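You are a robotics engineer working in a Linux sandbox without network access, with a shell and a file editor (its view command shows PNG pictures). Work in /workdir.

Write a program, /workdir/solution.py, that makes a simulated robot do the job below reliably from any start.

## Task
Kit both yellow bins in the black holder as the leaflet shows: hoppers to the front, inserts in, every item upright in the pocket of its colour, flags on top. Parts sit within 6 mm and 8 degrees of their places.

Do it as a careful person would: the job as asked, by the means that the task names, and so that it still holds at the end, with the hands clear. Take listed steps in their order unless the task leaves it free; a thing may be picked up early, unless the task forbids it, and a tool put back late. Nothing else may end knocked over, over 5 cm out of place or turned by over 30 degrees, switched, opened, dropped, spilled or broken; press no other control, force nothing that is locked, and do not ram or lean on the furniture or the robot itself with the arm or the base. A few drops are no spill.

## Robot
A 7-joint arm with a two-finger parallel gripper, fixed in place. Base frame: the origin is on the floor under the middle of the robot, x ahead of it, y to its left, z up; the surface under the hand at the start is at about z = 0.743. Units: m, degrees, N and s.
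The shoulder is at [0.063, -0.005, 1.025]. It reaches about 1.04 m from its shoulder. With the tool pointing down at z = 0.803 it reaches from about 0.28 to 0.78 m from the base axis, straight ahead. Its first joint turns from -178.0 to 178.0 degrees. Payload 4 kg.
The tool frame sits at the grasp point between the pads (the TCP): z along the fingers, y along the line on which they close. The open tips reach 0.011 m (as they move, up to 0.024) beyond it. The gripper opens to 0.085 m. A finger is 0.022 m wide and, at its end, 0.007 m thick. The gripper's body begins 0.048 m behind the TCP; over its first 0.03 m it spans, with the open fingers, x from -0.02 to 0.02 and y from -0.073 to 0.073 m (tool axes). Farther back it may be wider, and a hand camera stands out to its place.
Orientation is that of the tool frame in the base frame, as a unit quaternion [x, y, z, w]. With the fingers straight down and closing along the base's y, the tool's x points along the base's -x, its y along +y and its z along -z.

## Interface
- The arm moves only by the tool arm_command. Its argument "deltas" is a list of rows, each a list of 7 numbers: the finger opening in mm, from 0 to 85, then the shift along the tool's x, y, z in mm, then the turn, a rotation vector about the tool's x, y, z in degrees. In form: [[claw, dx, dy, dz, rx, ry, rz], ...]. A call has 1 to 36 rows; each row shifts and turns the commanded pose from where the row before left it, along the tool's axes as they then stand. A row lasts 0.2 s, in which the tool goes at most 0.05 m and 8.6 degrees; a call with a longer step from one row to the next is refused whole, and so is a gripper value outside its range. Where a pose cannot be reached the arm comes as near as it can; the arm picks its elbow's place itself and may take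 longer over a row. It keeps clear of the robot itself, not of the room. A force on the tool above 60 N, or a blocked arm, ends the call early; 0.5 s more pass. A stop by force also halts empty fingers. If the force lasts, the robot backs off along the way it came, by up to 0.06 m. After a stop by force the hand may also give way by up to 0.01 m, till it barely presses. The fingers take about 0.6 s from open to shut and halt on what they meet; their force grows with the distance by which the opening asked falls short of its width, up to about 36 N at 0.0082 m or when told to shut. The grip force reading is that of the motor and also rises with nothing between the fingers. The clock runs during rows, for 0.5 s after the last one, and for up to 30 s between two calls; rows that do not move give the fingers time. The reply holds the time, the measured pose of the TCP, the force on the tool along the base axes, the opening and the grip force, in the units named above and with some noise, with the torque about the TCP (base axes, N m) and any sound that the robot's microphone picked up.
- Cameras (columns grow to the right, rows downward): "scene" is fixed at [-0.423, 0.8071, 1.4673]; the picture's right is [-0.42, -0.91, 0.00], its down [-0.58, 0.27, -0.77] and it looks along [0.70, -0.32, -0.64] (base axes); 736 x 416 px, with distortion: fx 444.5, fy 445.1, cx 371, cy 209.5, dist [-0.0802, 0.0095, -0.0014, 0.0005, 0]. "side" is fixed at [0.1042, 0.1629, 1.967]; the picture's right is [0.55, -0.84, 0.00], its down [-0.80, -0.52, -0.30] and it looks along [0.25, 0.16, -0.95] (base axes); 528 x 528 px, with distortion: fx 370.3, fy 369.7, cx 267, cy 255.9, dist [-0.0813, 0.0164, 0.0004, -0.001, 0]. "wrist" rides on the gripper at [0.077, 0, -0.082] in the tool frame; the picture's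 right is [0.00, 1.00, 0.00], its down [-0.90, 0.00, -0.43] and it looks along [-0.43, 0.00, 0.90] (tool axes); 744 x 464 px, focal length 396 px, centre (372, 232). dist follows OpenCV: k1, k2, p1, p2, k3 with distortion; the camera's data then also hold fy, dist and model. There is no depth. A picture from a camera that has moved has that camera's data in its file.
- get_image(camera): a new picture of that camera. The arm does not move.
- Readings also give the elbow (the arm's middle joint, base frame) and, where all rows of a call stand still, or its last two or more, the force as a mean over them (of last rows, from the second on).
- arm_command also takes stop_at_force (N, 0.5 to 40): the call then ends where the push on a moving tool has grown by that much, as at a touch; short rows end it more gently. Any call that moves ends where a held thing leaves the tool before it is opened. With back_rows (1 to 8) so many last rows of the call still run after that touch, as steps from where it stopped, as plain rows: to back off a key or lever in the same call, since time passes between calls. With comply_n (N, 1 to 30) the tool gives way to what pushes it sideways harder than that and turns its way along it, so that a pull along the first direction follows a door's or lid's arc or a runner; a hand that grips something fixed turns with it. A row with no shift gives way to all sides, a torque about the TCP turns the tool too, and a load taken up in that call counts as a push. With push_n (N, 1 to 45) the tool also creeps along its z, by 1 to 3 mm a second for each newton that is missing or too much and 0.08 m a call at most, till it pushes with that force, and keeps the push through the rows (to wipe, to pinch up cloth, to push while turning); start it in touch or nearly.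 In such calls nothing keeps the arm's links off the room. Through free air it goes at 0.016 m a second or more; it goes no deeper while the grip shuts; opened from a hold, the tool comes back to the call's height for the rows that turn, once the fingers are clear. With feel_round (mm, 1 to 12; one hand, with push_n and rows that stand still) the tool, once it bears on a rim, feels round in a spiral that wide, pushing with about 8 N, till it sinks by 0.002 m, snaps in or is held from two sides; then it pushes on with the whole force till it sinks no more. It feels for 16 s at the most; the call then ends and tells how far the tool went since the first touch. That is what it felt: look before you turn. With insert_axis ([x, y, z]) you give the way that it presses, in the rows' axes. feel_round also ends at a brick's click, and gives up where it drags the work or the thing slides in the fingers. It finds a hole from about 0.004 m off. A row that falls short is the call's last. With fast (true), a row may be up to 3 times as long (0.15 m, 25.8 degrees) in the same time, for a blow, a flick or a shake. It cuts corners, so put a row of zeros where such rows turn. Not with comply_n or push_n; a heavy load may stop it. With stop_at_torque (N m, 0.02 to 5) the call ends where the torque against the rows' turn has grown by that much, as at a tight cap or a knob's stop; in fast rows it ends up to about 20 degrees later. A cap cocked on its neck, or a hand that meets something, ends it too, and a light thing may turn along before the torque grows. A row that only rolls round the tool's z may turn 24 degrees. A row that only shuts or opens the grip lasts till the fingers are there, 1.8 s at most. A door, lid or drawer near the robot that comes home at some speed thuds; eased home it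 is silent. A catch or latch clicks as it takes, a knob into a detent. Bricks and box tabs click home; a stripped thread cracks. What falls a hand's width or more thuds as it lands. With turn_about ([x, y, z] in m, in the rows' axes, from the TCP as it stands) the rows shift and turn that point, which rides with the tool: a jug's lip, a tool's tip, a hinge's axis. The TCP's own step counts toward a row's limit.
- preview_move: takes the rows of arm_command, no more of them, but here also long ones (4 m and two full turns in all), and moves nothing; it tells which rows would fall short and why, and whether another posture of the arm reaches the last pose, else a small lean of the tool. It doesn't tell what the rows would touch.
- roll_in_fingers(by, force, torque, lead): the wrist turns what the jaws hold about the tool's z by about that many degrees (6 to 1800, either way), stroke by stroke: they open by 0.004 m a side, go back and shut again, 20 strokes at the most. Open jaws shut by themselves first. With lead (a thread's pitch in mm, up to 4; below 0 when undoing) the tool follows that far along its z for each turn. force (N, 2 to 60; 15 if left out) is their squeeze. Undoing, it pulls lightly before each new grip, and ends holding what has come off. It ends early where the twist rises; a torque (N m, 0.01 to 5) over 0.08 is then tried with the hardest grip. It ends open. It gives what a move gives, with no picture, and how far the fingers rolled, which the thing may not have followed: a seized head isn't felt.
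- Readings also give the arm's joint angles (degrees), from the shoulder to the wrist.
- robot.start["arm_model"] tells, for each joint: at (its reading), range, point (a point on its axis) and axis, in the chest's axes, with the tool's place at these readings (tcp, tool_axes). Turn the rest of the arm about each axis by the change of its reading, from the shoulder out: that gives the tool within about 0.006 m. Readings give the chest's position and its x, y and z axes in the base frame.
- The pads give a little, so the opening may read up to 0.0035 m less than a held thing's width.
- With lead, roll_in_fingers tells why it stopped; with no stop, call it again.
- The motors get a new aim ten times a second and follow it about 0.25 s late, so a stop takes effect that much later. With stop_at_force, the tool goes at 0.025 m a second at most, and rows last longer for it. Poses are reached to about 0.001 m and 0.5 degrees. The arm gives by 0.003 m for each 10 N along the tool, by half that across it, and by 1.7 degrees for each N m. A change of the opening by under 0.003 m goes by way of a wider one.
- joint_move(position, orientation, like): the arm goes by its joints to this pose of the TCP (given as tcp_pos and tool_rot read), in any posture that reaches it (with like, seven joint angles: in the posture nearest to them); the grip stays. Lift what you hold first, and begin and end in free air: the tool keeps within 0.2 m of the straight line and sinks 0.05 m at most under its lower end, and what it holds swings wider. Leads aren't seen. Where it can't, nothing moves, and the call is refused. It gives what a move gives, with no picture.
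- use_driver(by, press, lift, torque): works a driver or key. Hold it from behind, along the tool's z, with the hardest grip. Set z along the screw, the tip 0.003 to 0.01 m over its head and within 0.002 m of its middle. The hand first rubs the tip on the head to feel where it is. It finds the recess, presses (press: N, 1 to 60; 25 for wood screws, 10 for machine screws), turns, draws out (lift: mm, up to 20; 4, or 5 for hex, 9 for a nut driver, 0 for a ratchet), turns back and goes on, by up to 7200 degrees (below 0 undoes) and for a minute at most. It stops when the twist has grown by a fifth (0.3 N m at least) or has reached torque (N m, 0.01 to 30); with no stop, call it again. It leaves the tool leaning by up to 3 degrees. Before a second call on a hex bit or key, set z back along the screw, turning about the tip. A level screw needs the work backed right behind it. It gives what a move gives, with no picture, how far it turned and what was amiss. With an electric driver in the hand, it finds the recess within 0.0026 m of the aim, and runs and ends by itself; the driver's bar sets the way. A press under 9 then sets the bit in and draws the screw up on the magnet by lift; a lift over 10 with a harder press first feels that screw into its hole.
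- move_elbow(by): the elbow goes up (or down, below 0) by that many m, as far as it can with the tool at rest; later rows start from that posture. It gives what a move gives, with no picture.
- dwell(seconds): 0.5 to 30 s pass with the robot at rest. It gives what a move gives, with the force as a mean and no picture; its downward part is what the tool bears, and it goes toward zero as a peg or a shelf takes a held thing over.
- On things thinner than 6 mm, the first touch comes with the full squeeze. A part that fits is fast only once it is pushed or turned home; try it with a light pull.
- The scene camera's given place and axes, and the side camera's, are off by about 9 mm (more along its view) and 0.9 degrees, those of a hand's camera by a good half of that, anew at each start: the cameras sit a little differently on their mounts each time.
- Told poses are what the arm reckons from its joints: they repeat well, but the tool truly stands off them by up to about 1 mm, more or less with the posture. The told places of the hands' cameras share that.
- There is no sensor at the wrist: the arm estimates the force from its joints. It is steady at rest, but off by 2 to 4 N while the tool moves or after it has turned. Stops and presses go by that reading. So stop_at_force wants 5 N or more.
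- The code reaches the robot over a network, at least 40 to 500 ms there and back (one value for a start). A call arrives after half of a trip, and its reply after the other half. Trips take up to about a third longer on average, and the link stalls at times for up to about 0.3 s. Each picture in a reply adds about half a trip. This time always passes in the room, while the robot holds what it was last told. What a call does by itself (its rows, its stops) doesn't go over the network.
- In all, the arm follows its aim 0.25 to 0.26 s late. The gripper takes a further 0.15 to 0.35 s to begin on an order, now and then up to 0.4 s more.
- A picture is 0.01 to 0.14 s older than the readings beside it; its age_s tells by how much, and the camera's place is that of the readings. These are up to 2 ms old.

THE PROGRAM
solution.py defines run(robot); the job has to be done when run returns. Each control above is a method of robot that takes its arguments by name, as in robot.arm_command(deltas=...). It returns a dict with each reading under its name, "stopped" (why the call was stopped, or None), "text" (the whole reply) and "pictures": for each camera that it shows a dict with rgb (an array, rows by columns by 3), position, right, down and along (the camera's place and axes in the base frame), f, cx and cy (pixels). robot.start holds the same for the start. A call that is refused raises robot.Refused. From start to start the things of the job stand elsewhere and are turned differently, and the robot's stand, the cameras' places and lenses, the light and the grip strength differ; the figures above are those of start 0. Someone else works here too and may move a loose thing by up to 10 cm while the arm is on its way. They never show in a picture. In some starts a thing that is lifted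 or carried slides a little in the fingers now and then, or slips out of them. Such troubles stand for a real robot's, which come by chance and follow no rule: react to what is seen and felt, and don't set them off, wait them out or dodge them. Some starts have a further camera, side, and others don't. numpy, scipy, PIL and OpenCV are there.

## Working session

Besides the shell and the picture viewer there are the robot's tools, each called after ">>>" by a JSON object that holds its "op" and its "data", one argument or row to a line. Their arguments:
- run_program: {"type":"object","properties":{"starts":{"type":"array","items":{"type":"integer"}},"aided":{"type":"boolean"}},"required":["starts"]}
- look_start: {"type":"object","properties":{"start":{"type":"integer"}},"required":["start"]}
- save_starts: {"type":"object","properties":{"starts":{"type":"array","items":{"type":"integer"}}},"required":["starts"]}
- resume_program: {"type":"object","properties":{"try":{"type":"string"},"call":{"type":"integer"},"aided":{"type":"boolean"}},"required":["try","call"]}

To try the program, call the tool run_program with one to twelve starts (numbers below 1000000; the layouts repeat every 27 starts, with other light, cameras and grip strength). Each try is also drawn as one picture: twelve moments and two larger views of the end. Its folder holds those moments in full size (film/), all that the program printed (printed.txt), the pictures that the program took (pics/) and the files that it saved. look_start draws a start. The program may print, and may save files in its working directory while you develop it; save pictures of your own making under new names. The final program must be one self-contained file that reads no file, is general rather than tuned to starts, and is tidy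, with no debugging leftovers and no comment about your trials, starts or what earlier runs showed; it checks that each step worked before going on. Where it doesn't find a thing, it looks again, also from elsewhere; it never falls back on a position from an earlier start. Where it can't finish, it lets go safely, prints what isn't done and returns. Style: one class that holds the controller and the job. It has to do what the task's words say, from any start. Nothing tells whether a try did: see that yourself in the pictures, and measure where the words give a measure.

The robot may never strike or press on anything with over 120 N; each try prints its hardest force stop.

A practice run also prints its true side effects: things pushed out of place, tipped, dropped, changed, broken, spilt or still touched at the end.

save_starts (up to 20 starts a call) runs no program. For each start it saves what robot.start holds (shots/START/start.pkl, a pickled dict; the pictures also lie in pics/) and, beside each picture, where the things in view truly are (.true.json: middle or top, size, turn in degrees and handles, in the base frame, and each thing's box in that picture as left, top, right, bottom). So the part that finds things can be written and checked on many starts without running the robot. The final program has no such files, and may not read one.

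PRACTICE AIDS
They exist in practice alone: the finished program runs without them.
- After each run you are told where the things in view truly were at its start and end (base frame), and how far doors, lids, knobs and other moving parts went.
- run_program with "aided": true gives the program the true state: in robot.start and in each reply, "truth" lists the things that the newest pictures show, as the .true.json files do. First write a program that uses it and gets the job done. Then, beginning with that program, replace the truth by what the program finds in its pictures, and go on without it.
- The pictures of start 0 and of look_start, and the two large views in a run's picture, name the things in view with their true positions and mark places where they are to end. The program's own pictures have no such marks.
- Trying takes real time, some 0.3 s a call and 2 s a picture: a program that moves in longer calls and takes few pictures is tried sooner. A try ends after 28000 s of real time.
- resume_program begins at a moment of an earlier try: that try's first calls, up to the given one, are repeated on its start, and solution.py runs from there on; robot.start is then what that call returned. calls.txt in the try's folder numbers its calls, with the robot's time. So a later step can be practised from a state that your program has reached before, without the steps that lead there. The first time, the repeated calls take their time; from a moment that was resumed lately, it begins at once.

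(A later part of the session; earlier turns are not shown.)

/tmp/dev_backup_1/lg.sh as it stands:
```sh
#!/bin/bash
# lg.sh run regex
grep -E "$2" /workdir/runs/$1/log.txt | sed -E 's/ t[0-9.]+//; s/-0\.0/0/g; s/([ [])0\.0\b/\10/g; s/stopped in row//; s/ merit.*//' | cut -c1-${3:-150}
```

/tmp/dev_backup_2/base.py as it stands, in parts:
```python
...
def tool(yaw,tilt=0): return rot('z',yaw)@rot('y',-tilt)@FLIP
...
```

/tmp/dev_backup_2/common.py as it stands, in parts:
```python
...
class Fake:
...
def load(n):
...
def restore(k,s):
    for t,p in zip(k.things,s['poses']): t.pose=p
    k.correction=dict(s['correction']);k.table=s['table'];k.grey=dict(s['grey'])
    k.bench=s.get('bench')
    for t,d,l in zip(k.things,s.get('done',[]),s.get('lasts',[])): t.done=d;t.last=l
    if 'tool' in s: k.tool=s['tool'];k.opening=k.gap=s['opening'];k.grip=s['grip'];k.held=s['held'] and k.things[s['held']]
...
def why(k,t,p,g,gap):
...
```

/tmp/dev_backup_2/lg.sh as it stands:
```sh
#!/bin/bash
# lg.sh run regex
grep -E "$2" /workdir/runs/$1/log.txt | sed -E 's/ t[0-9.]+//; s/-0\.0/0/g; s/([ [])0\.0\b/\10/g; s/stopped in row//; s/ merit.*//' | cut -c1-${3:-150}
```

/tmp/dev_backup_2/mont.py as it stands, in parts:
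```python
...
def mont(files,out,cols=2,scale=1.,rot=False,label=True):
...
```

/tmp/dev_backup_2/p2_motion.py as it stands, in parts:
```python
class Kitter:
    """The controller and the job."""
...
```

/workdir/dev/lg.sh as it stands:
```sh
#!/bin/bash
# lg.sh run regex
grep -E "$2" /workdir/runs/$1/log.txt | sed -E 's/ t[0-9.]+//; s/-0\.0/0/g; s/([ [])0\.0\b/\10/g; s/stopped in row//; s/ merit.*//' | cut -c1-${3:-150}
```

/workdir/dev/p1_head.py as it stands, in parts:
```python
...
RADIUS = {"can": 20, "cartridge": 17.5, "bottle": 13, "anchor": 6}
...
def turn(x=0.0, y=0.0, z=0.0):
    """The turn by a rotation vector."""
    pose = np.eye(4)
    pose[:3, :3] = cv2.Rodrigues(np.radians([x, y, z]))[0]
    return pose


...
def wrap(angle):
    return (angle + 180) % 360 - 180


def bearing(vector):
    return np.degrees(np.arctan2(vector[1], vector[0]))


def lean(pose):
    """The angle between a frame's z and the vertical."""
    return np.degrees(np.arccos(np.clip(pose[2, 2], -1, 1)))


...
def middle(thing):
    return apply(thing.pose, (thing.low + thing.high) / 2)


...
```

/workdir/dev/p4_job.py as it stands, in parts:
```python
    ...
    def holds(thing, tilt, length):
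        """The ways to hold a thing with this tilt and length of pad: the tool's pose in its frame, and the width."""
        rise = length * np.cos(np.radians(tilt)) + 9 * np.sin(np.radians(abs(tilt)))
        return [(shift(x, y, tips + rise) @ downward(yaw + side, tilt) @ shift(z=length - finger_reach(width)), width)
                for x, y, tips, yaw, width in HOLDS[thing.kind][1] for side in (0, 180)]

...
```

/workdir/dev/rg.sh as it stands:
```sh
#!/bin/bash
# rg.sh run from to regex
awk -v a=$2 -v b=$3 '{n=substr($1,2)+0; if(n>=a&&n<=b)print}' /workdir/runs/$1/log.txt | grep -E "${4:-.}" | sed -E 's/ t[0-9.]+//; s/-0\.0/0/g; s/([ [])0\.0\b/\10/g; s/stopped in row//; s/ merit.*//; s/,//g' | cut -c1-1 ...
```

>>> {"op": "run_program", "data": {
  "starts": [5,7,9,10,1,0],
  "aided": true
}}

```text
start 5: the program ran to its end; ended at 1234 s after 456 calls; force stops 0; side effects: none; picture: runs/016_start5/film.png
truly, at the start (base frame, m): pocket insert middle [0.296, 0.481, 0.802], turned 45.0 degrees; kit bin middle [0.08, 0.606, 0.803], turned 149.0 degrees; chain spray can middle [0.321, 0.308, 0.804], turned -95.0 degrees; grease cartridge middle [0.576, 0.028, 0.806], turned 161.0 degrees; threadlocker bottle middle [0.689, -0.069, 0.801], turned -46.0 degrees; oil bottle middle [0.176, 0.321, 0.801], turned -44.0 degrees; sensor carton middle [0.642, -0.039, 0.799], turned -44.0 degrees; fuse carton middle [0.174, 0.395, 0.799], turned -26.0 degrees; kit flag middle [0.415, 0.507, 0.767], turned -42.0 degrees; pocket insert middle [0.77, -0.008, 0.802], turned 49.0 degrees; kit bin middle [0.948, -0.13, 0.803], turned -46.0 degrees; safety pin carton middle [0.72, -0.107, 0.799], turned -128.0 degrees; shim carton middle [0.252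, 0.339, 0.799], turned -59.0 degrees; floor anchor middle [0.55, -0.048, 0.811], turned -52.0 degrees; floor anchor middle [0.587, -0.094, 0.811], turned -49.0 degrees; resin cartridge middle [0.216, 0.272, 0.806], turned -146.0 degrees
truly, at the end (base frame, m): pocket insert middle [0.425, 0.265, 0.812], turned -45.0 degrees; kit bin middle [0.417, 0.256, 0.809], turned 135.0 degrees; chain spray can middle [0.278, 0.404, 0.76], turned 10.0 degrees; grease cartridge middle [0.492, 0.292, 0.82], turned 157.0 degrees; threadlocker bottle middle [0.661, -0.073, 0.753], turned -88.0 degrees; oil bottle middle [0.452, 0.239, 0.815], turned -167.0 degrees; sensor carton middle [0.36, 0.238, 0.813], turned -45.0 degrees; fuse carton middle [0.4, 0.199, 0.813], turned 135.0 degrees; kit flag middle [0.448, 0.436, 0.743], turned 146.0 degrees; pocket insert middle [0.548, 0.143, 0.812], turned -44.0 degrees; kit bin middle [0.539, 0.135, 0.809], turned 135.0 degrees; safety pin carton middle [0.575, 0.21, 0.813], turned 136.0 degrees; shim carton middle [0.614, 0.172, 0.813], turned 136.0 degrees; floor anchor middle [0.522, 0.169, 0.819], turned -32.0 degrees; floor anchor middle [0.671, -0.052, 0.75], turned 96.0 degrees; resin cartridge middle [0.483, 0.115, 0.82], turned 107.0 degrees
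white insert: not where it was
purple bottle: slipped out of the fingers
purple bottle: no way to take it
blue can: slipped out of the fingers
blue can: no way to take it
steel anchor: slipped out of the fingers
steel anchor: not where it was
steel anchor: no way to take it
purple bottle: no way to take it
blue can: no way to take it
steel anchor: no way to take it
purple bottle: no way to take it
blue can: no way to take it
steel anchor: no way to take it
red flag: slipped out of the fingers
red flag: no way to take it
Not done: purple bottle, blue can, steel anchor, red flag

start 7: the program ran to its end; ended at 1272 s after 558 calls; force stops 0; side effects: none; picture: runs/016_start7/film.png
truly, at the start (base frame, m): pocket insert middle [0.278, 0.566, 0.802], turned 47.0 degrees; kit bin middle [0.075, 0.724, 0.803], turned -54.0 degrees; chain spray can middle [0.465, 0.498, 0.804], turned 5.0 degrees; grease cartridge middle [0.577, 0.127, 0.806], turned 30.0 degrees; threadlocker bottle middle [0.673, 0.031, 0.801], turned -47.0 degrees; oil bottle middle [0.182, 0.403, 0.801], turned -17.0 degrees; sensor carton middle [0.629, 0.064, 0.799], turned 56.0 degrees; fuse carton middle [0.073, 0.521, 0.799], turned -124.0 degrees; kit flag middle [0.426, 0.619, 0.767], turned -74.0 degrees; pocket insert middle [0.719, 0.146, 0.802], turned 50.0 degrees; kit bin middle [0.892, -0.01, 0.803], turned 150.0 degrees; safety pin carton middle [0.714, 0.337, 0.799], turned 3.0 degrees; shim carton middle [0.11, 0.453, 0.799], turned 39.0 degrees; floor anchor middle [0.517, 0.078, 0.811], turned -54.0 degrees; floor anchor middle [0.553, 0.03, 0.811], turned -51.0 degrees; resin cartridge middle [0.212, 0.317, 0.806], turned 62.0 degrees
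truly, at the end (base frame, m): pocket insert middle [0.389, 0.368, 0.812], turned -45.0 degrees; kit bin middle [0.38, 0.361, 0.809], turned 135.0 degrees; chain spray can middle [0.416, 0.434, 0.818], turned 99.0 degrees; grease cartridge middle [0.455, 0.394, 0.82], turned -110.0 degrees; threadlocker bottle middle [0.363, 0.394, 0.815], turned 80.0 degrees; oil bottle middle [0.415, 0.341, 0.815], turned -130.0 degrees; sensor carton middle [0.323, 0.341, 0.813], turned 135.0 degrees; fuse carton middle [0.363, 0.3, 0.813], turned 135.0 degrees; kit flag middle [0.389, 0.367, 0.88], turned -45.0 degrees; pocket insert middle [0.512, 0.247, 0.812], turned -46.0 degrees; kit bin middle [0.504, 0.24, 0.809], turned 135.0 degrees; safety pin carton middle [0.54, 0.313, 0.813], turned -46.0 degrees; shim carton middle [0.578, 0.272, 0.813], turned -46.0 degrees; floor anchor middle [0.486, 0.273, 0.819], turned -111.0 degrees; floor anchor middle [0.538, 0.22, 0.819], turned -101.0 degrees; resin cartridge middle [0.445, 0.221, 0.82], turned -14.0 degrees
yellow bin: slipped out of the fingers
white insert: slipped out of the fingers
red cartridge: slipped out of the fingers
red cartridge: slipped out of the fingers
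red cartridge: the hand was stopped on the way down
red cartridge: no way to take it
white cartridge: slipped out of the fingers
Both kits are complete.

start 9: the program ran to its end; ended at 1910 s after 901 calls; force stops 0; side effects: none; picture: runs/016_start9/film.png
truly, at the start (base frame, m): pocket insert middle [0.497, 0.249, 0.802], turned 4.0 degrees; kit bin middle [0.411, 0.517, 0.803], turned 89.0 degrees; chain spray can middle [0.78, 0.268, 0.804], turned 105.0 degrees; grease cartridge middle [0.618, -0.08, 0.806], turned 15.0 degrees; threadlocker bottle middle [0.294, -0.295, 0.801], turned -93.0 degrees; oil bottle middle [0.367, 0.162, 0.801], turned -72.0 degrees; sensor carton middle [0.592, -0.267, 0.799], turned -79.0 degrees; fuse carton middle [0.389, 0.225, 0.799], turned -73.0 degrees; kit flag middle [0.663, 0.137, 0.767], turned -67.0 degrees; pocket insert middle [0.491, -0.348, 0.802], turned 4.0 degrees; kit bin middle [0.43, -0.599, 0.803], turned -109.0 degrees; safety pin carton middle [0.366, -0.423, 0.799], turned -76.0 degrees; shim carton middle [0.303, 0.391, 0.799], turned -144.0 degrees; floor anchor middle [0.359, -0.295, 0.811], turned -90.0 degrees; floor anchor middle [0.36, -0.355, 0.811], turned -87.0 degrees; resin cartridge middle [0.308, 0.142, 0.806], turned -40.0 degrees
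truly, at the end (base frame, m): pocket insert middle [0.437, 0.035, 0.812], turned -89.0 degrees; kit bin middle [0.424, 0.036, 0.809], turned 90.0 degrees; chain spray can middle [0.503, 0.065, 0.818], turned -179.0 degrees; grease cartridge middle [0.504, 0.009, 0.82], turned 112.0 degrees; threadlocker bottle middle [0.437, 0.072, 0.815], turned 49.0 degrees; oil bottle middle [0.438, -0.001, 0.815], turned -144.0 degrees; sensor carton middle [0.37, 0.062, 0.813], turned -89.0 degrees; fuse carton middle [0.382, 0.201, 0.76], turned -172.0 degrees; kit flag middle [0.437, 0.035, 0.88], turned 91.0 degrees; pocket insert middle [0.437, -0.138, 0.812], turned -90.0 degrees; kit bin middle [0.425, -0.137, 0.809], turned 90.0 degrees; safety pin carton middle [0.503, -0.11, 0.813], turned -90.0 degrees; shim carton middle [0.503, -0.165, 0.813], turned 90.0 degrees; floor anchor middle [0.437, -0.174, 0.819], turned -130.0 degrees; floor anchor middle [0.437, -0.101, 0.819], turned -120.0 degrees; resin cartridge middle [0.372, -0.109, 0.82], turned -36.0 degrees
teal bottle: slipped out of the fingers
teal bottle: not where it was
teal bottle: not where it was
teal bottle: not where it was
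teal bottle: not where it was
teal bottle: not where it was
teal bottle: not where it was
teal bottle: not where it was
teal bottle: not where it was
green carton: it couldn't be set down there
green carton: it couldn't be set down there
green carton: it couldn't be set down there
green carton: it couldn't be set down there
black carton: slipped out of the fingers
black carton: no way to take it
white cartridge: slipped out of the fingers
black carton: no way to take it
black carton: no way to take it
green flag: slipped out of the fingers
green flag: no way to take it
Not done: black carton, green flag

start 10: the program ran to its end; ended at 1380 s after 499 calls; force stops 0; side effects: kit anchor was dropped, not set down; kit paint was dropped, not set down; kit bin was dropped, not set down; kit shims was dropped, not set down; picture: runs/016_start10/film.png
truly, at the start (base frame, m): pocket insert middle [0.528, 0.236, 0.802], turned -4.0 degrees; kit bin middle [0.46, 0.439, 0.803], turned 86.0 degrees; chain spray can middle [0.327, -0.104, 0.804], turned -91.0 degrees; grease cartridge middle [0.446, -0.313, 0.806], turned 46.0 degrees; threadlocker bottle middle [0.383, -0.459, 0.801], turned -84.0 degrees; oil bottle middle [0.356, 0.116, 0.801], turned -96.0 degrees; sensor carton middle [0.445, -0.387, 0.799], turned -65.0 degrees; fuse carton middle [0.424, 0.247, 0.799], turned -45.0 degrees; kit flag middle [0.645, 0.112, 0.767], turned -97.0 degrees; pocket insert middle [0.556, -0.408, 0.802], turned -5.0 degrees; kit bin middle [0.556, -0.656, 0.803], turned -73.0 degrees; safety pin carton middle [0.369, -0.553, 0.799], turned -103.0 degrees; shim carton middle [0.392, 0.311, 0.799], turned 126.0 degrees; floor anchor middle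 [0.356, -0.329, 0.811], turned -71.0 degrees; floor anchor middle [0.377, -0.386, 0.811], turned -68.0 degrees; resin cartridge middle [0.422, 0.127, 0.806], turned -92.0 degrees
truly, at the end (base frame, m): pocket insert middle [0.488, -0.012, 0.812], turned -90.0 degrees; kit bin middle [0.477, -0.013, 0.809], turned 90.0 degrees; chain spray can middle [0.555, 0.017, 0.818], turned -7.0 degrees; grease cartridge middle [0.555, -0.039, 0.82], turned 9.0 degrees; threadlocker bottle middle [0.489, 0.026, 0.815], turned 69.0 degrees; oil bottle middle [0.488, -0.048, 0.815], turned 131.0 degrees; sensor carton middle [0.422, 0.017, 0.813], turned 90.0 degrees; fuse carton middle [0.423, -0.039, 0.813], turned -90.0 degrees; kit flag middle [0.488, -0.011, 0.88], turned 90.0 degrees; pocket insert middle [0.487, -0.185, 0.812], turned -90.0 degrees; kit bin middle [0.475, -0.185, 0.809], turned 90.0 degrees; safety pin carton middle [0.553, -0.155, 0.813], turned -89.0 degrees; shim carton middle [0.553, -0.212, 0.813], turned 91.0 degrees; floor anchor middle [0.356, -0.296, 0.75], turned -106.0 degrees; floor anchor middle [0.486, -0.147, 0.819], turned -112.0 degrees; resin cartridge middle [0.421, -0.156, 0.82], turned 157.0 degrees
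yellow bin: slipped out of the fingers
steel anchor: not where it was
steel anchor: slipped out of the fingers
steel anchor: no way to take it
orange can: slipped out of the fingers
orange can: no way to take it
pink carton: slipped out of the fingers
steel anchor: no way to take it
orange can: no way to take it
steel anchor: no way to take it
orange can: no way to take it
Not done: steel anchor, orange can

start 1: the program ran to its end; ended at 1025 s after 450 calls; force stops 0; side effects: none; picture: runs/016_start1/film.png
truly, at the start (base frame, m): pocket insert middle [0.547, 0.196, 0.802], turned -3.0 degrees; kit bin middle [0.564, 0.456, 0.803], turned 85.0 degrees; chain spray can middle [0.437, 0.118, 0.804], turned -158.0 degrees; grease cartridge middle [0.435, -0.331, 0.806], turned -110.0 degrees; threadlocker bottle middle [0.414, -0.461, 0.801], turned -87.0 degrees; oil bottle middle [0.368, 0.19, 0.801], turned -89.0 degrees; sensor carton middle [0.657, -0.259, 0.799], turned 31.0 degrees; fuse carton middle [0.442, 0.203, 0.799], turned -144.0 degrees; kit flag middle [0.673, 0.169, 0.767], turned -117.0 degrees; pocket insert middle [0.539, -0.428, 0.802], turned -3.0 degrees; kit bin middle [0.489, -0.671, 0.803], turned 98.0 degrees; safety pin carton middle [0.382, -0.516, 0.799], turned -75.0 degrees; shim carton middle [0.361, 0.241, 0.799], turned 143.0 degrees; floor anchor middle [0.373, -0.321, 0.811], turned -99.0 degrees; floor anchor middle [0.365, -0.381, 0.811], turned -96.0 degrees; resin cartridge middle [0.359, 0.137, 0.806], turned 15.0 degrees
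truly, at the end (base frame, m): pocket insert middle [0.487, -0.015, 0.812], turned -90.0 degrees; kit bin middle [0.475, -0.015, 0.809], turned 90.0 degrees; chain spray can middle [0.552, 0.013, 0.818], turned -109.0 degrees; grease cartridge middle [0.552, -0.044, 0.82], turned -164.0 degrees; threadlocker bottle middle [0.486, 0.021, 0.815], turned 81.0 degrees; oil bottle middle [0.487, -0.052, 0.815], turned 123.0 degrees; sensor carton middle [0.421, 0.013, 0.813], turned 90.0 degrees; fuse carton middle [0.421, -0.044, 0.813], turned 90.0 degrees; kit flag middle [0.487, -0.016, 0.88], turned 90.0 degrees; pocket insert middle [0.487, -0.189, 0.812], turned -91.0 degrees; kit bin middle [0.476, -0.187, 0.809], turned 90.0 degrees; safety pin carton middle [0.367, -0.604, 0.76], turned -20.0 degrees; shim carton middle [0.552, -0.218, 0.813], turned 89.0 degrees; floor anchor middle [0.488, -0.152, 0.819], turned -151.0 degrees; floor anchor middle [0.487, -0.225, 0.819], turned -138.0 degrees; resin cartridge middle [0.421, -0.16, 0.82], turned -102.0 degrees
white insert: slipped out of the fingers
white cartridge: slipped out of the fingers
brown carton: slipped out of the fingers
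brown carton: no way to take it
brown carton: no way to take it
brown carton: no way to take it
Not done: brown carton

start 0: the program ran to its end; ended at 995 s after 429 calls; force stops 0; side effects: none; picture: runs/016_start0/film.png
truly, at the start (base frame, m): pocket insert middle [0.238, 0.609, 0.802], turned 45.0 degrees; kit bin middle [0.047, 0.734, 0.803], turned -57.0 degrees; chain spray can middle [0.242, 0.449, 0.804], turned 40.0 degrees; grease cartridge middle [0.517, 0.137, 0.806], turned -124.0 degrees; threadlocker bottle middle [0.647, -0.013, 0.801], turned -17.0 degrees; oil bottle middle [0.157, 0.454, 0.801], turned -65.0 degrees; sensor carton middle [0.667, 0.036, 0.799], turned 137.0 degrees; fuse carton middle [0.382, 0.753, 0.799], turned -31.0 degrees; kit flag middle [0.349, 0.646, 0.767], turned -45.0 degrees; pocket insert middle [0.697, 0.172, 0.802], turned 47.0 degrees; kit bin middle [0.873, 0.032, 0.803], turned -55.0 degrees; safety pin carton middle [0.7, -0.122, 0.799], turned -104.0 degrees; shim carton middle [0.204, 0.505, 0.799], turned -48.0 degrees; floor anchor middle [0.486, 0.085, 0.811], turned -48.0 degrees; floor anchor middle [0.527, 0.041, 0.811], turned -45.0 degrees; resin cartridge middle [0.179, 0.366, 0.806], turned -41.0 degrees
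truly, at the end (base frame, m): pocket insert middle [0.353, 0.407, 0.812], turned -45.0 degrees; kit bin middle [0.345, 0.397, 0.809], turned 135.0 degrees; chain spray can middle [0.379, 0.473, 0.818], turned 41.0 degrees; grease cartridge middle [0.418, 0.434, 0.82], turned 4.0 degrees; threadlocker bottle middle [0.327, 0.432, 0.815], turned 93.0 degrees; oil bottle middle [0.379, 0.38, 0.815], turned 0.0 degrees; sensor carton middle [0.286, 0.38, 0.813], turned -45.0 degrees; fuse carton middle [0.325, 0.341, 0.813], turned 135.0 degrees; kit flag middle [0.353, 0.407, 0.88], turned -45.0 degrees; pocket insert middle [0.475, 0.284, 0.812], turned -45.0 degrees; kit bin middle [0.467, 0.276, 0.809], turned 135.0 degrees; safety pin carton middle [0.502, 0.35, 0.813], turned 135.0 degrees; shim carton middle [0.541, 0.311, 0.813], turned 135.0 degrees; floor anchor middle [0.449, 0.31, 0.819], turned -114.0 degrees; floor anchor middle [0.501, 0.258, 0.819], turned -87.0 degrees; resin cartridge middle [0.408, 0.257, 0.82], turned -98.0 degrees
steel anchor: slipped out of the fingers
Both kits are complete.
```

```bash
cd /workdir/dev; cat > t11.py <<'E'
from common import *
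from collections import Counter
for run in sys.argv[1:]:
    k=Kitter(Fake(0));restore(k,pickle.load(open(f'../runs/{run}/end.pkl','rb')))
    for t in k.parts:
        if t.done: continue
        if t.pose is None: print(run,t.name,'lost');continue
        print(run,t.name,'mid',middle(t).round(),'lean',round(lean(t.pose)),'axis rel',round(wrap(bearing(t.pose[:2,2])-bearing(middle(t)))))
        spins = range(0, 360, 15 if t.kind in RADIUS else 180)
        for L in (10,4,-2):
          C=Counter()
          for tilt in (45,-45,60,-60):
            for g,w in k.holds(t,tilt,L):
                for sp in spins:
                    p=t.pose@turn(z=sp);tool=p@g
                    if tool[2,2]<-.3 and abs(tool[2,1])<.15: C[(tilt,why(k,t,p,g,w+18))]+=1
          print('   ',L,*[f'{a}:{b}' for a,b in C])
E
python3 t11.py 016_start5 016_start9 016_start10 016_start1
```

```text
016_start5 purple bottle mid [661. -73. 752.] lean 90 axis rel -171
    10 45:J -45:J 60:J -60:J
    4 45:J -45:J 60:J -60:J
    -2 45:J -45:J 60:J -60:J
016_start5 blue can mid [278. 402. 759.] lean 90 axis rel -136
    10 45:black holder -45:J 60:yellow bin -60:J
    4 45:yellow bin -45:J 60:yellow bin -60:yellow bin
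    -2 45:yellow bin -45:J 60:yellow bin -60:yellow bin
016_start5 steel anchor mid [644. -58. 751.] lean 90 axis rel -168
    10 45:J -45:J 60:J -60:J
    4 45:J -45:J 60:J -60:J
    -2 45:J -45:J 60:wood anchor rack -60:wood anchor rack
016_start5 red flag mid [447. 435. 742.] lean 90 axis rel 12
    10 45:J -45:J 60:J -60:J
    4 45:J -45:J 60:J -60:J
    -2 45:J -45:J 60:J -60:J
016_start9 black carton mid [381. 202. 761.] lean 90 axis rel -110
    10 45:black holder -45:J 60:yellow bin -60:yellow bin
    4 45:yellow bin -45:J 60:yellow bin -60:yellow bin
    -2 45:yellow bin -45:J 60:yellow bin -60:yellow bin
016_start9 green flag mid [703. -89. 744.] lean 90 axis rel 72
    10 45:J -45:J 60:table -60:table
    4 45:J -45:J 60:table -60:table
    -2 45:J -45:J 60:white leaflet -60:white leaflet
016_start10 steel anchor mid [ 374. -298.  752.] lean 90 axis rel 151
    10 45:J -45:J 60:J -60:J
    4 45:J -45:J 60:J -60:J
    -2 45:J -45:J 60:J -60:J
016_start10 orange can mid [779. 111. 760.] lean 90 axis rel 5
    10 45:J -45:J 60:J -60:J
    4 45:J -45:J 60:J -60:J
    -2 45:J -45:J 60:J -60:J
016_start1 brown carton mid [ 367. -604.  760.] lean 90 axis rel -52
    10 45:J -45:J 60:J -60:J
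    4 45:J -45:J 60:J -60:J
    -2 45:J -45:J 60:J -60:J
```

View /workdir/runs/016_start5/film.png

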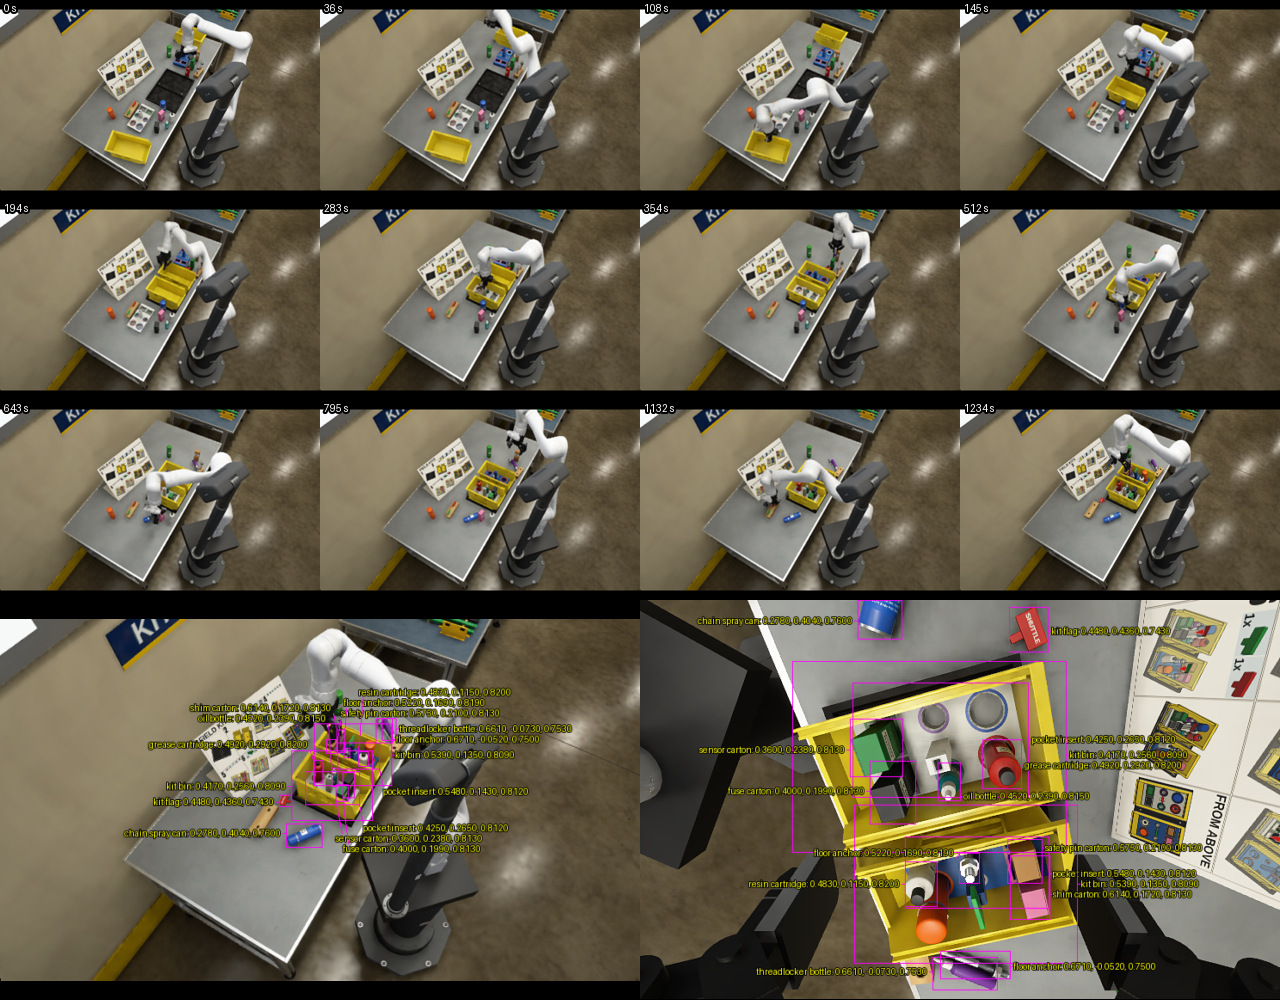

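```bash
cd /workdir/dev; ./lg.sh 016_start7 "INJECT|SLIP|cartridge|SAY" 170 | sed -n 3,50p
```

```text
#32 SLIP blue can  6: the held thing left the tool; the commanded pose is now the measured one tool [465. 496. 909.] []
#32 SAY yellow bin: slipped out of the fingers
#83 INJECT white insert l
#86 SLIP white insert None tool [ 312.  503. 1017.] []
#86 SAY white insert: slipped out of the fingers
#176 PICK red cartridge tilt 0 at [0. 0.] w 35 len 15 lean 0 final True
#179 fit confirm red cartridge 0.82 moved [0.1 0.5 0 0 0 0.9] err [-0.2 -1.1 1.2 0 0 0]
#181 fit confirm red cartridge 0.9 moved [0.4 -0.1 0 0 0 0.1] err [0.2 -1.2 1.2 0 0 0]
#183 fit confirm red cartridge 0.91 moved [0.8 -0.1 0 0 0 -4.7] err [0.9 -1.4 1.2 0 0 0]
#186 INJECT red cartridge l
#188 LOSE read red cartridge [-19.8 60.6 164.9 0 12.2 0]
#189 SLIP red cartridge None tool [ 547.  190. 1014.] [('grease cartridge', [0.644, 0.13, 0.758], 90)]
#189 SAY red cartridge: slipped out of the fingers
#199 fit locate red cartridge 0.01 moved [-0.9 0.6 0.2 0.3 0 1.5] err [-87.6 58.0 212.9 0 12.2 90.0]
#199 find red cartridge 0.96 [-1.1 -0.6 0.1 0 90.0 90.0]
#209 INJECT green carton l
#212 SLIP green carton None tool [ 662.    2. 1020.] [('grease cartridge', [0.644, 0.13, 0.758], 90), ('sensor carton', [0.734, 0.065, 0.76], 90)]
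#212 SAY red cartridge: slipped out of the fingers
#213 PICK red cartridge tilt 60 at [22. -0.] w 35 len -3 lean 90 final False
#216 fit confirm red cartridge 0.92 moved [-0.1 -0.2 0.1 -0.4 0.2 0] err [-1.2 -1.0 0.1 0 90.0 90.0]
#218 fit confirm red cartridge 0.85 moved [-0.1 -0.2 0.2 0.2 -0.1 0] err [-0.8 -0.5 0.1 0 90.0 90.0]
#219 LOSE pick red cartridge [-0.8 -0.5 0.1 0 90.0 90.0]
#219 SAY red cartridge: the hand was stopped on the way down
#229 fit locate red cartridge 0.96 moved [0.2 0.4 -0.3 0.1 -0.1 0] err [-1.2 -0.7 0.1 0 90.0 90.0]
#229 SAY red cartridge: no way to take it
#359 PICK white cartridge tilt 0 at [0. 0.] w 35 len 15 lean 0 final True
#362 fit confirm white cartridge 0.87 moved [0 -0.1 0 0 0 -0.7] err [-0.3 -1.7 1.2 0 0 0]
#364 fit confirm white cartridge 0.86 moved [0.5 0 0 0 0 -1.6] err [0.1 -1.3 1.2 0 0 0]
#366 fit confirm white cartridge 0.72 moved [0.4 -0.2 0 0 0 1.2] err [0.5 -1.2 1.2 0 0 0]
#368 LOSE read white cartridge [-0.5 -0.8 51.7 0 0.3 0]
#369 SLIP white cartridge  6: the held thing left the tool; the commanded pose is now the measured one tool [212. 316. 902.] [('grease cartridge', [0.644, 0.13, 0.758], 9
#369 SAY white cartridge: slipped out of the fingers
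#379 fit locate white cartridge 0.32 moved [-2.4 -2.7 0 0 0 0.4] err [-0.6 -1.4 51.7 0 0.3 0]
#379 find white cartridge 0.92 [-0.5 -1.6 1.2 0 0 0]
#379 PICK white cartridge tilt 0 at [0. 0.] w 35 len 15 lean 0 final True
#382 fit confirm white cartridge 0.86 moved [0 0.3 0 0 0 -0.7] err [-0.8 -1.3 1.2 0 0 0]
#384 fit confirm white cartridge 0.89 moved [0.4 -0.1 0 0 0 -0.8] err [-0.4 -1.2 1.2 0 0 0]
#386 fit confirm white cartridge 0.82 moved [0.6 0.1 0 0 0 4.3] err [0.1 -0.8 1.2 0 0 0]
#391 fit aim white cartridge 0.96 moved [-0.7 0.2 0.1 0.2 0.5 0] err [0.4 -1.4 0.7 0 0.3 0]
#393 fit aim white cartridge 0.96 moved [1.2 -0.2 0.2 -0.1 -0.5 0] err [0.7 -2.3 0.7 0 0.6 0]
#399 fit put white cartridge 0.91 moved [0.1 -0.7 0 0 0 0] err [-0.6 -1.6 1.3 0 0 0]
#468 PICK red cartridge tilt 60 at [-22.   0.] w 35 len -3 lean 90 final False
#471 fit confirm red cartridge 0.95 moved [0.1 0.2 0.3 0.4 -0.2 0] err [-1.0 -1.0 0.1 0 90.0 90.0]
#473 fit confirm red cartridge 0.9 moved [0.2 0.3 0.5 -0.3 0.1 0] err [-0.3 -0.5 0.1 0 90.0 90.0]
#475 fit confirm red cartridge 0.89 moved [-0.2 -0.4 0.2 -0.1 0 0] err [-0.2 -0.9 0.1 0 90.0 90.0]
#480 fit aim red cartridge 0.97 moved [0.6 -0.4 0.3 -0.2 -0.3 0] err [0.1 -1.4 0.7 0 0.4 0]
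#482 fit aim red cartridge 0.97 moved [-0.1 0 0.1 0 0 0] err [-0.3 -1.3 0.6 0 0.2 0]
#488 fit put red cartridge 0.87 moved [-0.5 -0.3 0 0 0 0] err [-0.2 -1.9 1.2 0 0 0]
```

```bash
cd /workdir/dev; ./lg.sh 016_start9 "INJECT|SLIP|teal" 170 | sed -n 2,26p;  ./lg.sh 016_start9 "green carton" 150 | sed -n 1,12p
```

```text
#122 PICK teal bottle tilt 0 at [0. 0.] w 16 len 10 lean 0 final True
#125 fit confirm teal bottle 0.85 moved [-0.1 0 0 0 0 -2.1] err [-1.4 0.2 0.7 0 0 0]
#127 fit confirm teal bottle 0.91 moved [0.1 -0.8 0 0 0 -1.8] err [-0.8 -0.4 0.7 0 0 0]
#129 fit confirm teal bottle 0.81 moved [0.5 0 0 0 0 -0.7] err [-0.4 0 0.7 0 0 0]
#133 INJECT teal bottle m
#135 LOSE read teal bottle [57.3 -110.4 164.5 0 12.2 0]
#136 SLIP teal bottle None tool [ 416.   43. 1016.] []
#136 SAY teal bottle: slipped out of the fingers
#146 fit locate teal bottle 0.04 moved [-0.1 -1.3 0 -0.3 0 -1.4] err [13.0 -2.1 124.5 0 12.2 0]
#146 find teal bottle None 
#146 find teal bottle 0.78 [-1.1 0.8 0.1 0 0.5 0]
#146 PICK teal bottle tilt 0 at [0. 0.] w 16 len 10 lean 0 final True
#149 fit confirm teal bottle 0.78 moved [0.1 0 0 0 0 -1.0] err [-1.0 0.7 0.1 0 0.5 0]
#151 fit confirm teal bottle 0.76 moved [0.1 -0.1 0 0 0 -1.3] err [-0.9 0.6 0.1 0 0.5 0]
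#153 fit confirm teal bottle 0.23 moved [-0.1 -0.2 0 0 0 0.6] err [-1.0 0.4 0.1 0 0.5 0]
#153 LOSE confirm teal bottle [-0.9 0.6 0.1 0 0.5 0]
#153 SAY teal bottle: not where it was
#163 fit locate teal bottle 0.74 moved [-0.3 -0.1 0 0 0 0.4] err [-1.2 0.5 0.1 0 0.5 0]
#163 PICK teal bottle tilt 0 at [0. 0.] w 16 len 10 lean 0 final True
#166 fit confirm teal bottle 0.8 moved [0.1 0.3 0 0 0 1.0] err [-1.0 0.8 0.1 0 0.5 0]
#168 fit confirm teal bottle 0.74 moved [0 -0.2 0 0 0 0.4] err [-1.0 0.6 0.1 0 0.5 0]
#170 fit confirm teal bottle 0.26 moved [0.1 -0.2 0 0 0 0.7] err [-1.0 0.4 0.1 0 0.5 0]
#170 LOSE confirm teal bottle [-1.0 0.6 0.1 0 0.5 0]
#170 SAY teal bottle: not where it was
#180 fit locate teal bottle 0.74 moved [-0.2 0.1 0 0 0 0.3] err [-1.2 0.8 0.1 0 0.5 0]
#22 find green carton 0.96 [-1.0 1.6 0.8 -0.2 0 0]
#313 PICK green carton tilt 0 at [-0. -0.] w 28 len 18 lean 0 final True
#316 fit confirm green carton 0.93 moved [-0.3 -0.7 0 0 0 -0.2] err [-0.3 1.3 0.7 0 0 0]
#318 fit confirm green carton 0.96 moved [-0.6 -0.2 0 0 0 0] err [0.1 0.7 0.7 0 0 0]
#320 fit confirm green carton 0.95 moved [0.2 0.2 0 0 0 0.2] err [-0.1 0.9 0.7 0.2 0 0]
#325 fit aim green carton 0.91 moved [1.1 -0.7 -0.6 -0.4 -0.4 0] err [-1.3 -0.8 -0.2 0.3 0.5 0]
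#327 fit aim green carton 0.88 moved [0.6 0 0 0 -0.3 0] err [-1.0 -1.2 -0.6 0.3 0.4 0]
#332 fit aim green carton 0.93 moved [0.1 0.1 -0.2 0 0 0] err [-0.8 0.1 0.1 0.2 0.5 0]
#334 fit aim green carton 0.88 moved [0.2 0.1 -0.1 0.1 0 0] err [-0.3 -0.6 0.4 0.3 0.2 0]
#339 fit aim green carton 0.93 moved [0 0.1 -0.1 0.1 0 0] err [-0.9 -0.7 -0.2 0.3 0.4 0]
#341 fit aim green carton 0.89 moved [-0.6 0.1 -0.2 0 0.6 0] err [-1.2 -0.2 -0.8 0.3 0.8 0]
#346 fit aim green carton 0.92 moved [-0.1 0 0.1 0 0.1 0] err [-0.9 -0.6 0.1 0.3 0.3 0]
```

```bash
cd /workdir/dev; cat mont.py; python3 -c "
from mont import mont;import cv2
mont([cv2.imread('../runs/016_start9/v151.jpg'),cv2.imread('../runs/016_start9/v153.jpg'),cv2.imread('../runs/016_start7/v218.jpg'),cv2.imread('../runs/016_start7/v475.jpg')])"; ./rg.sh 016_start7 213 222 move;  ./rg.sh 016_start7 468 479 "move|fingers"
```

```text
import sys,cv2,numpy as np
def mont(files,out,cols=2,scale=1.,rot=False,label=True):
    ims=[]
    for f in files:
        im=cv2.imread(f) if isinstance(f,str) else f
        if rot: im=im[::-1,::-1].copy()
        if scale!=1: im=cv2.resize(im,None,fx=scale,fy=scale,interpolation=cv2.INTER_CUBIC if scale>1 else cv2.INTER_AREA)
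        if label and isinstance(f,str): cv2.putText(im,'/'.join(f.split('/')[-3::2]),(4,14),0,.45,(0,255,255),1)
        ims.append(im)
    h=max(i.shape[0] for i in ims);w=max(i.shape[1] for i in ims);rows=-(-len(ims)//cols)
    M=np.zeros((rows*h,cols*w,3),np.uint8)
    for k,i in enumerate(ims): M[k//cols*h:k//cols*h+i.shape[0],k%cols*w:k%cols*w+i.shape[1]]=i
    cv2.imwrite(out,M)
if __name__=='__main__':
    mont(sys.argv[4:],'/workdir/dev/m.png',int(sys.argv[1]),float(sys.argv[2]),sys.argv[3]=='r')
#213 move withdraw True  [0 0 0.1 0 0 0] F [0 1.2 0.2] 33.1
#216 fit confirm red cartridge 0.92 moved [-0.1 -0.2 0.1 -0.4 0.2 0] err [-1.2 -1.0 0.1 0 90.0 90.0]
#217 move pick True  [-0.8 -0.4 0 -0.2 -0.1 0] F [-1.3 -1.6 -1.0] 53.1
#218 fit confirm red cartridge 0.85 moved [-0.1 -0.2 0.2 0.2 -0.1 0] err [-0.8 -0.5 0.1 0 90.0 90.0]
#219 move pick False  2: force [-2.3 -5.5 11.7 -0.2 0 0.2] F [-2.3 0.2 1.6] 53.1
#220 move withdraw False  [-1.2 -1.8 -13.5 0.5 0.1 -0.1] F [-1.1 -0.4 0] 53.1
#469 fingers 53 53.1 0.1 
#471 fit confirm red cartridge 0.95 moved [0.1 0.2 0.3 0.4 -0.2 0] err [-1.0 -1.0 0.1 0 90.0 90.0]
#472 move pick True  [-1.8 0.3 -1.1 0 -0.1 0.3] F [-0.7 -1.5 1.4] 53.1
#473 fit confirm red cartridge 0.9 moved [0.2 0.3 0.5 -0.3 0.1 0] err [-0.3 -0.5 0.1 0 90.0 90.0]
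#474 move pick True  [0.8 -0.2 0.9 -0.2 -0.1 0.1] F [-0.9 -0.4 -0.3] 53.1
#475 fit confirm red cartridge 0.89 moved [-0.2 -0.4 0.2 -0.1 0 0] err [-0.2 -0.9 0.1 0 90.0 90.0]
#476 fingers 25 34.5 29.1 
#477 move pick True  [0.2 -0.1 -0.7 -0.1 0 0] F [0 -0.7 -3.0] 34.5
#478 move pick True  [-0.9 -0.7 -0.2 0.1 -0.2 -0.2] F [0.3 0 -2.8] 34.5Traceback (most recent call last):
  File "<string>", line 3, in <module>
    mont([cv2.imread('../runs/016_start9/v151.jpg'),cv2.imread('../runs/016_start9/v153.jpg'),cv2.imread('../runs/016_start7/v218.jpg'),cv2.imread('../runs/016_start7/v475.jpg')])
    ~~~~^^^^^^^^^^^^^^^^^^^^^^^^^^^^^^^^^^^^^^^^^^^^^^^^^^^^^^^^^^^^^^^^^^^^^^^^^^^^^^^^^^^^^^^^^^^^^^^^^^^^^^^^^^^^^^^^^^^^^^^^^^^^^^^^^^^^^^^^^^^^^^^^^^^^^^^^^^^^^^^^^^^^^^^^^^^
TypeError: mont() missing 1 required positional argument: 'out'
```

View /workdir/dev/m.png

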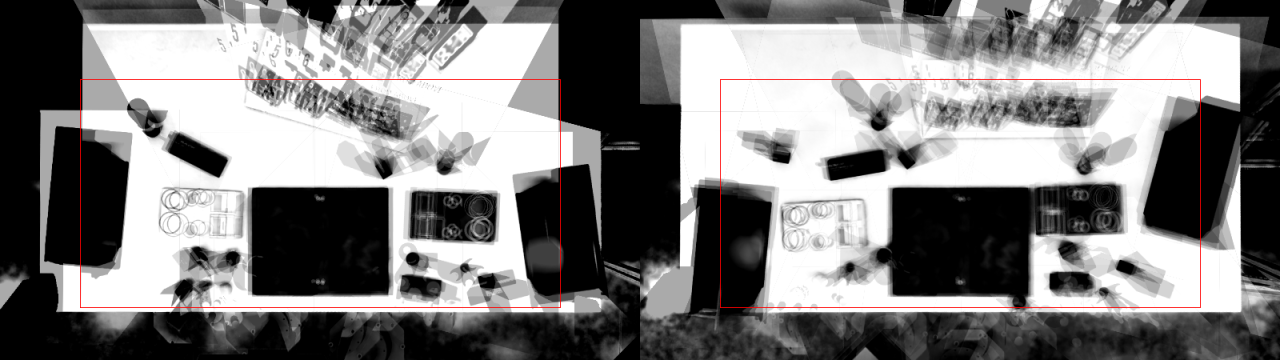

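```bash
cd /workdir/dev; python3 mont.py 2 .75 n ../runs/016_start9/v15[13].jpg ../runs/016_start7/v{218,475}.jpg
```

```text
(no output)
```

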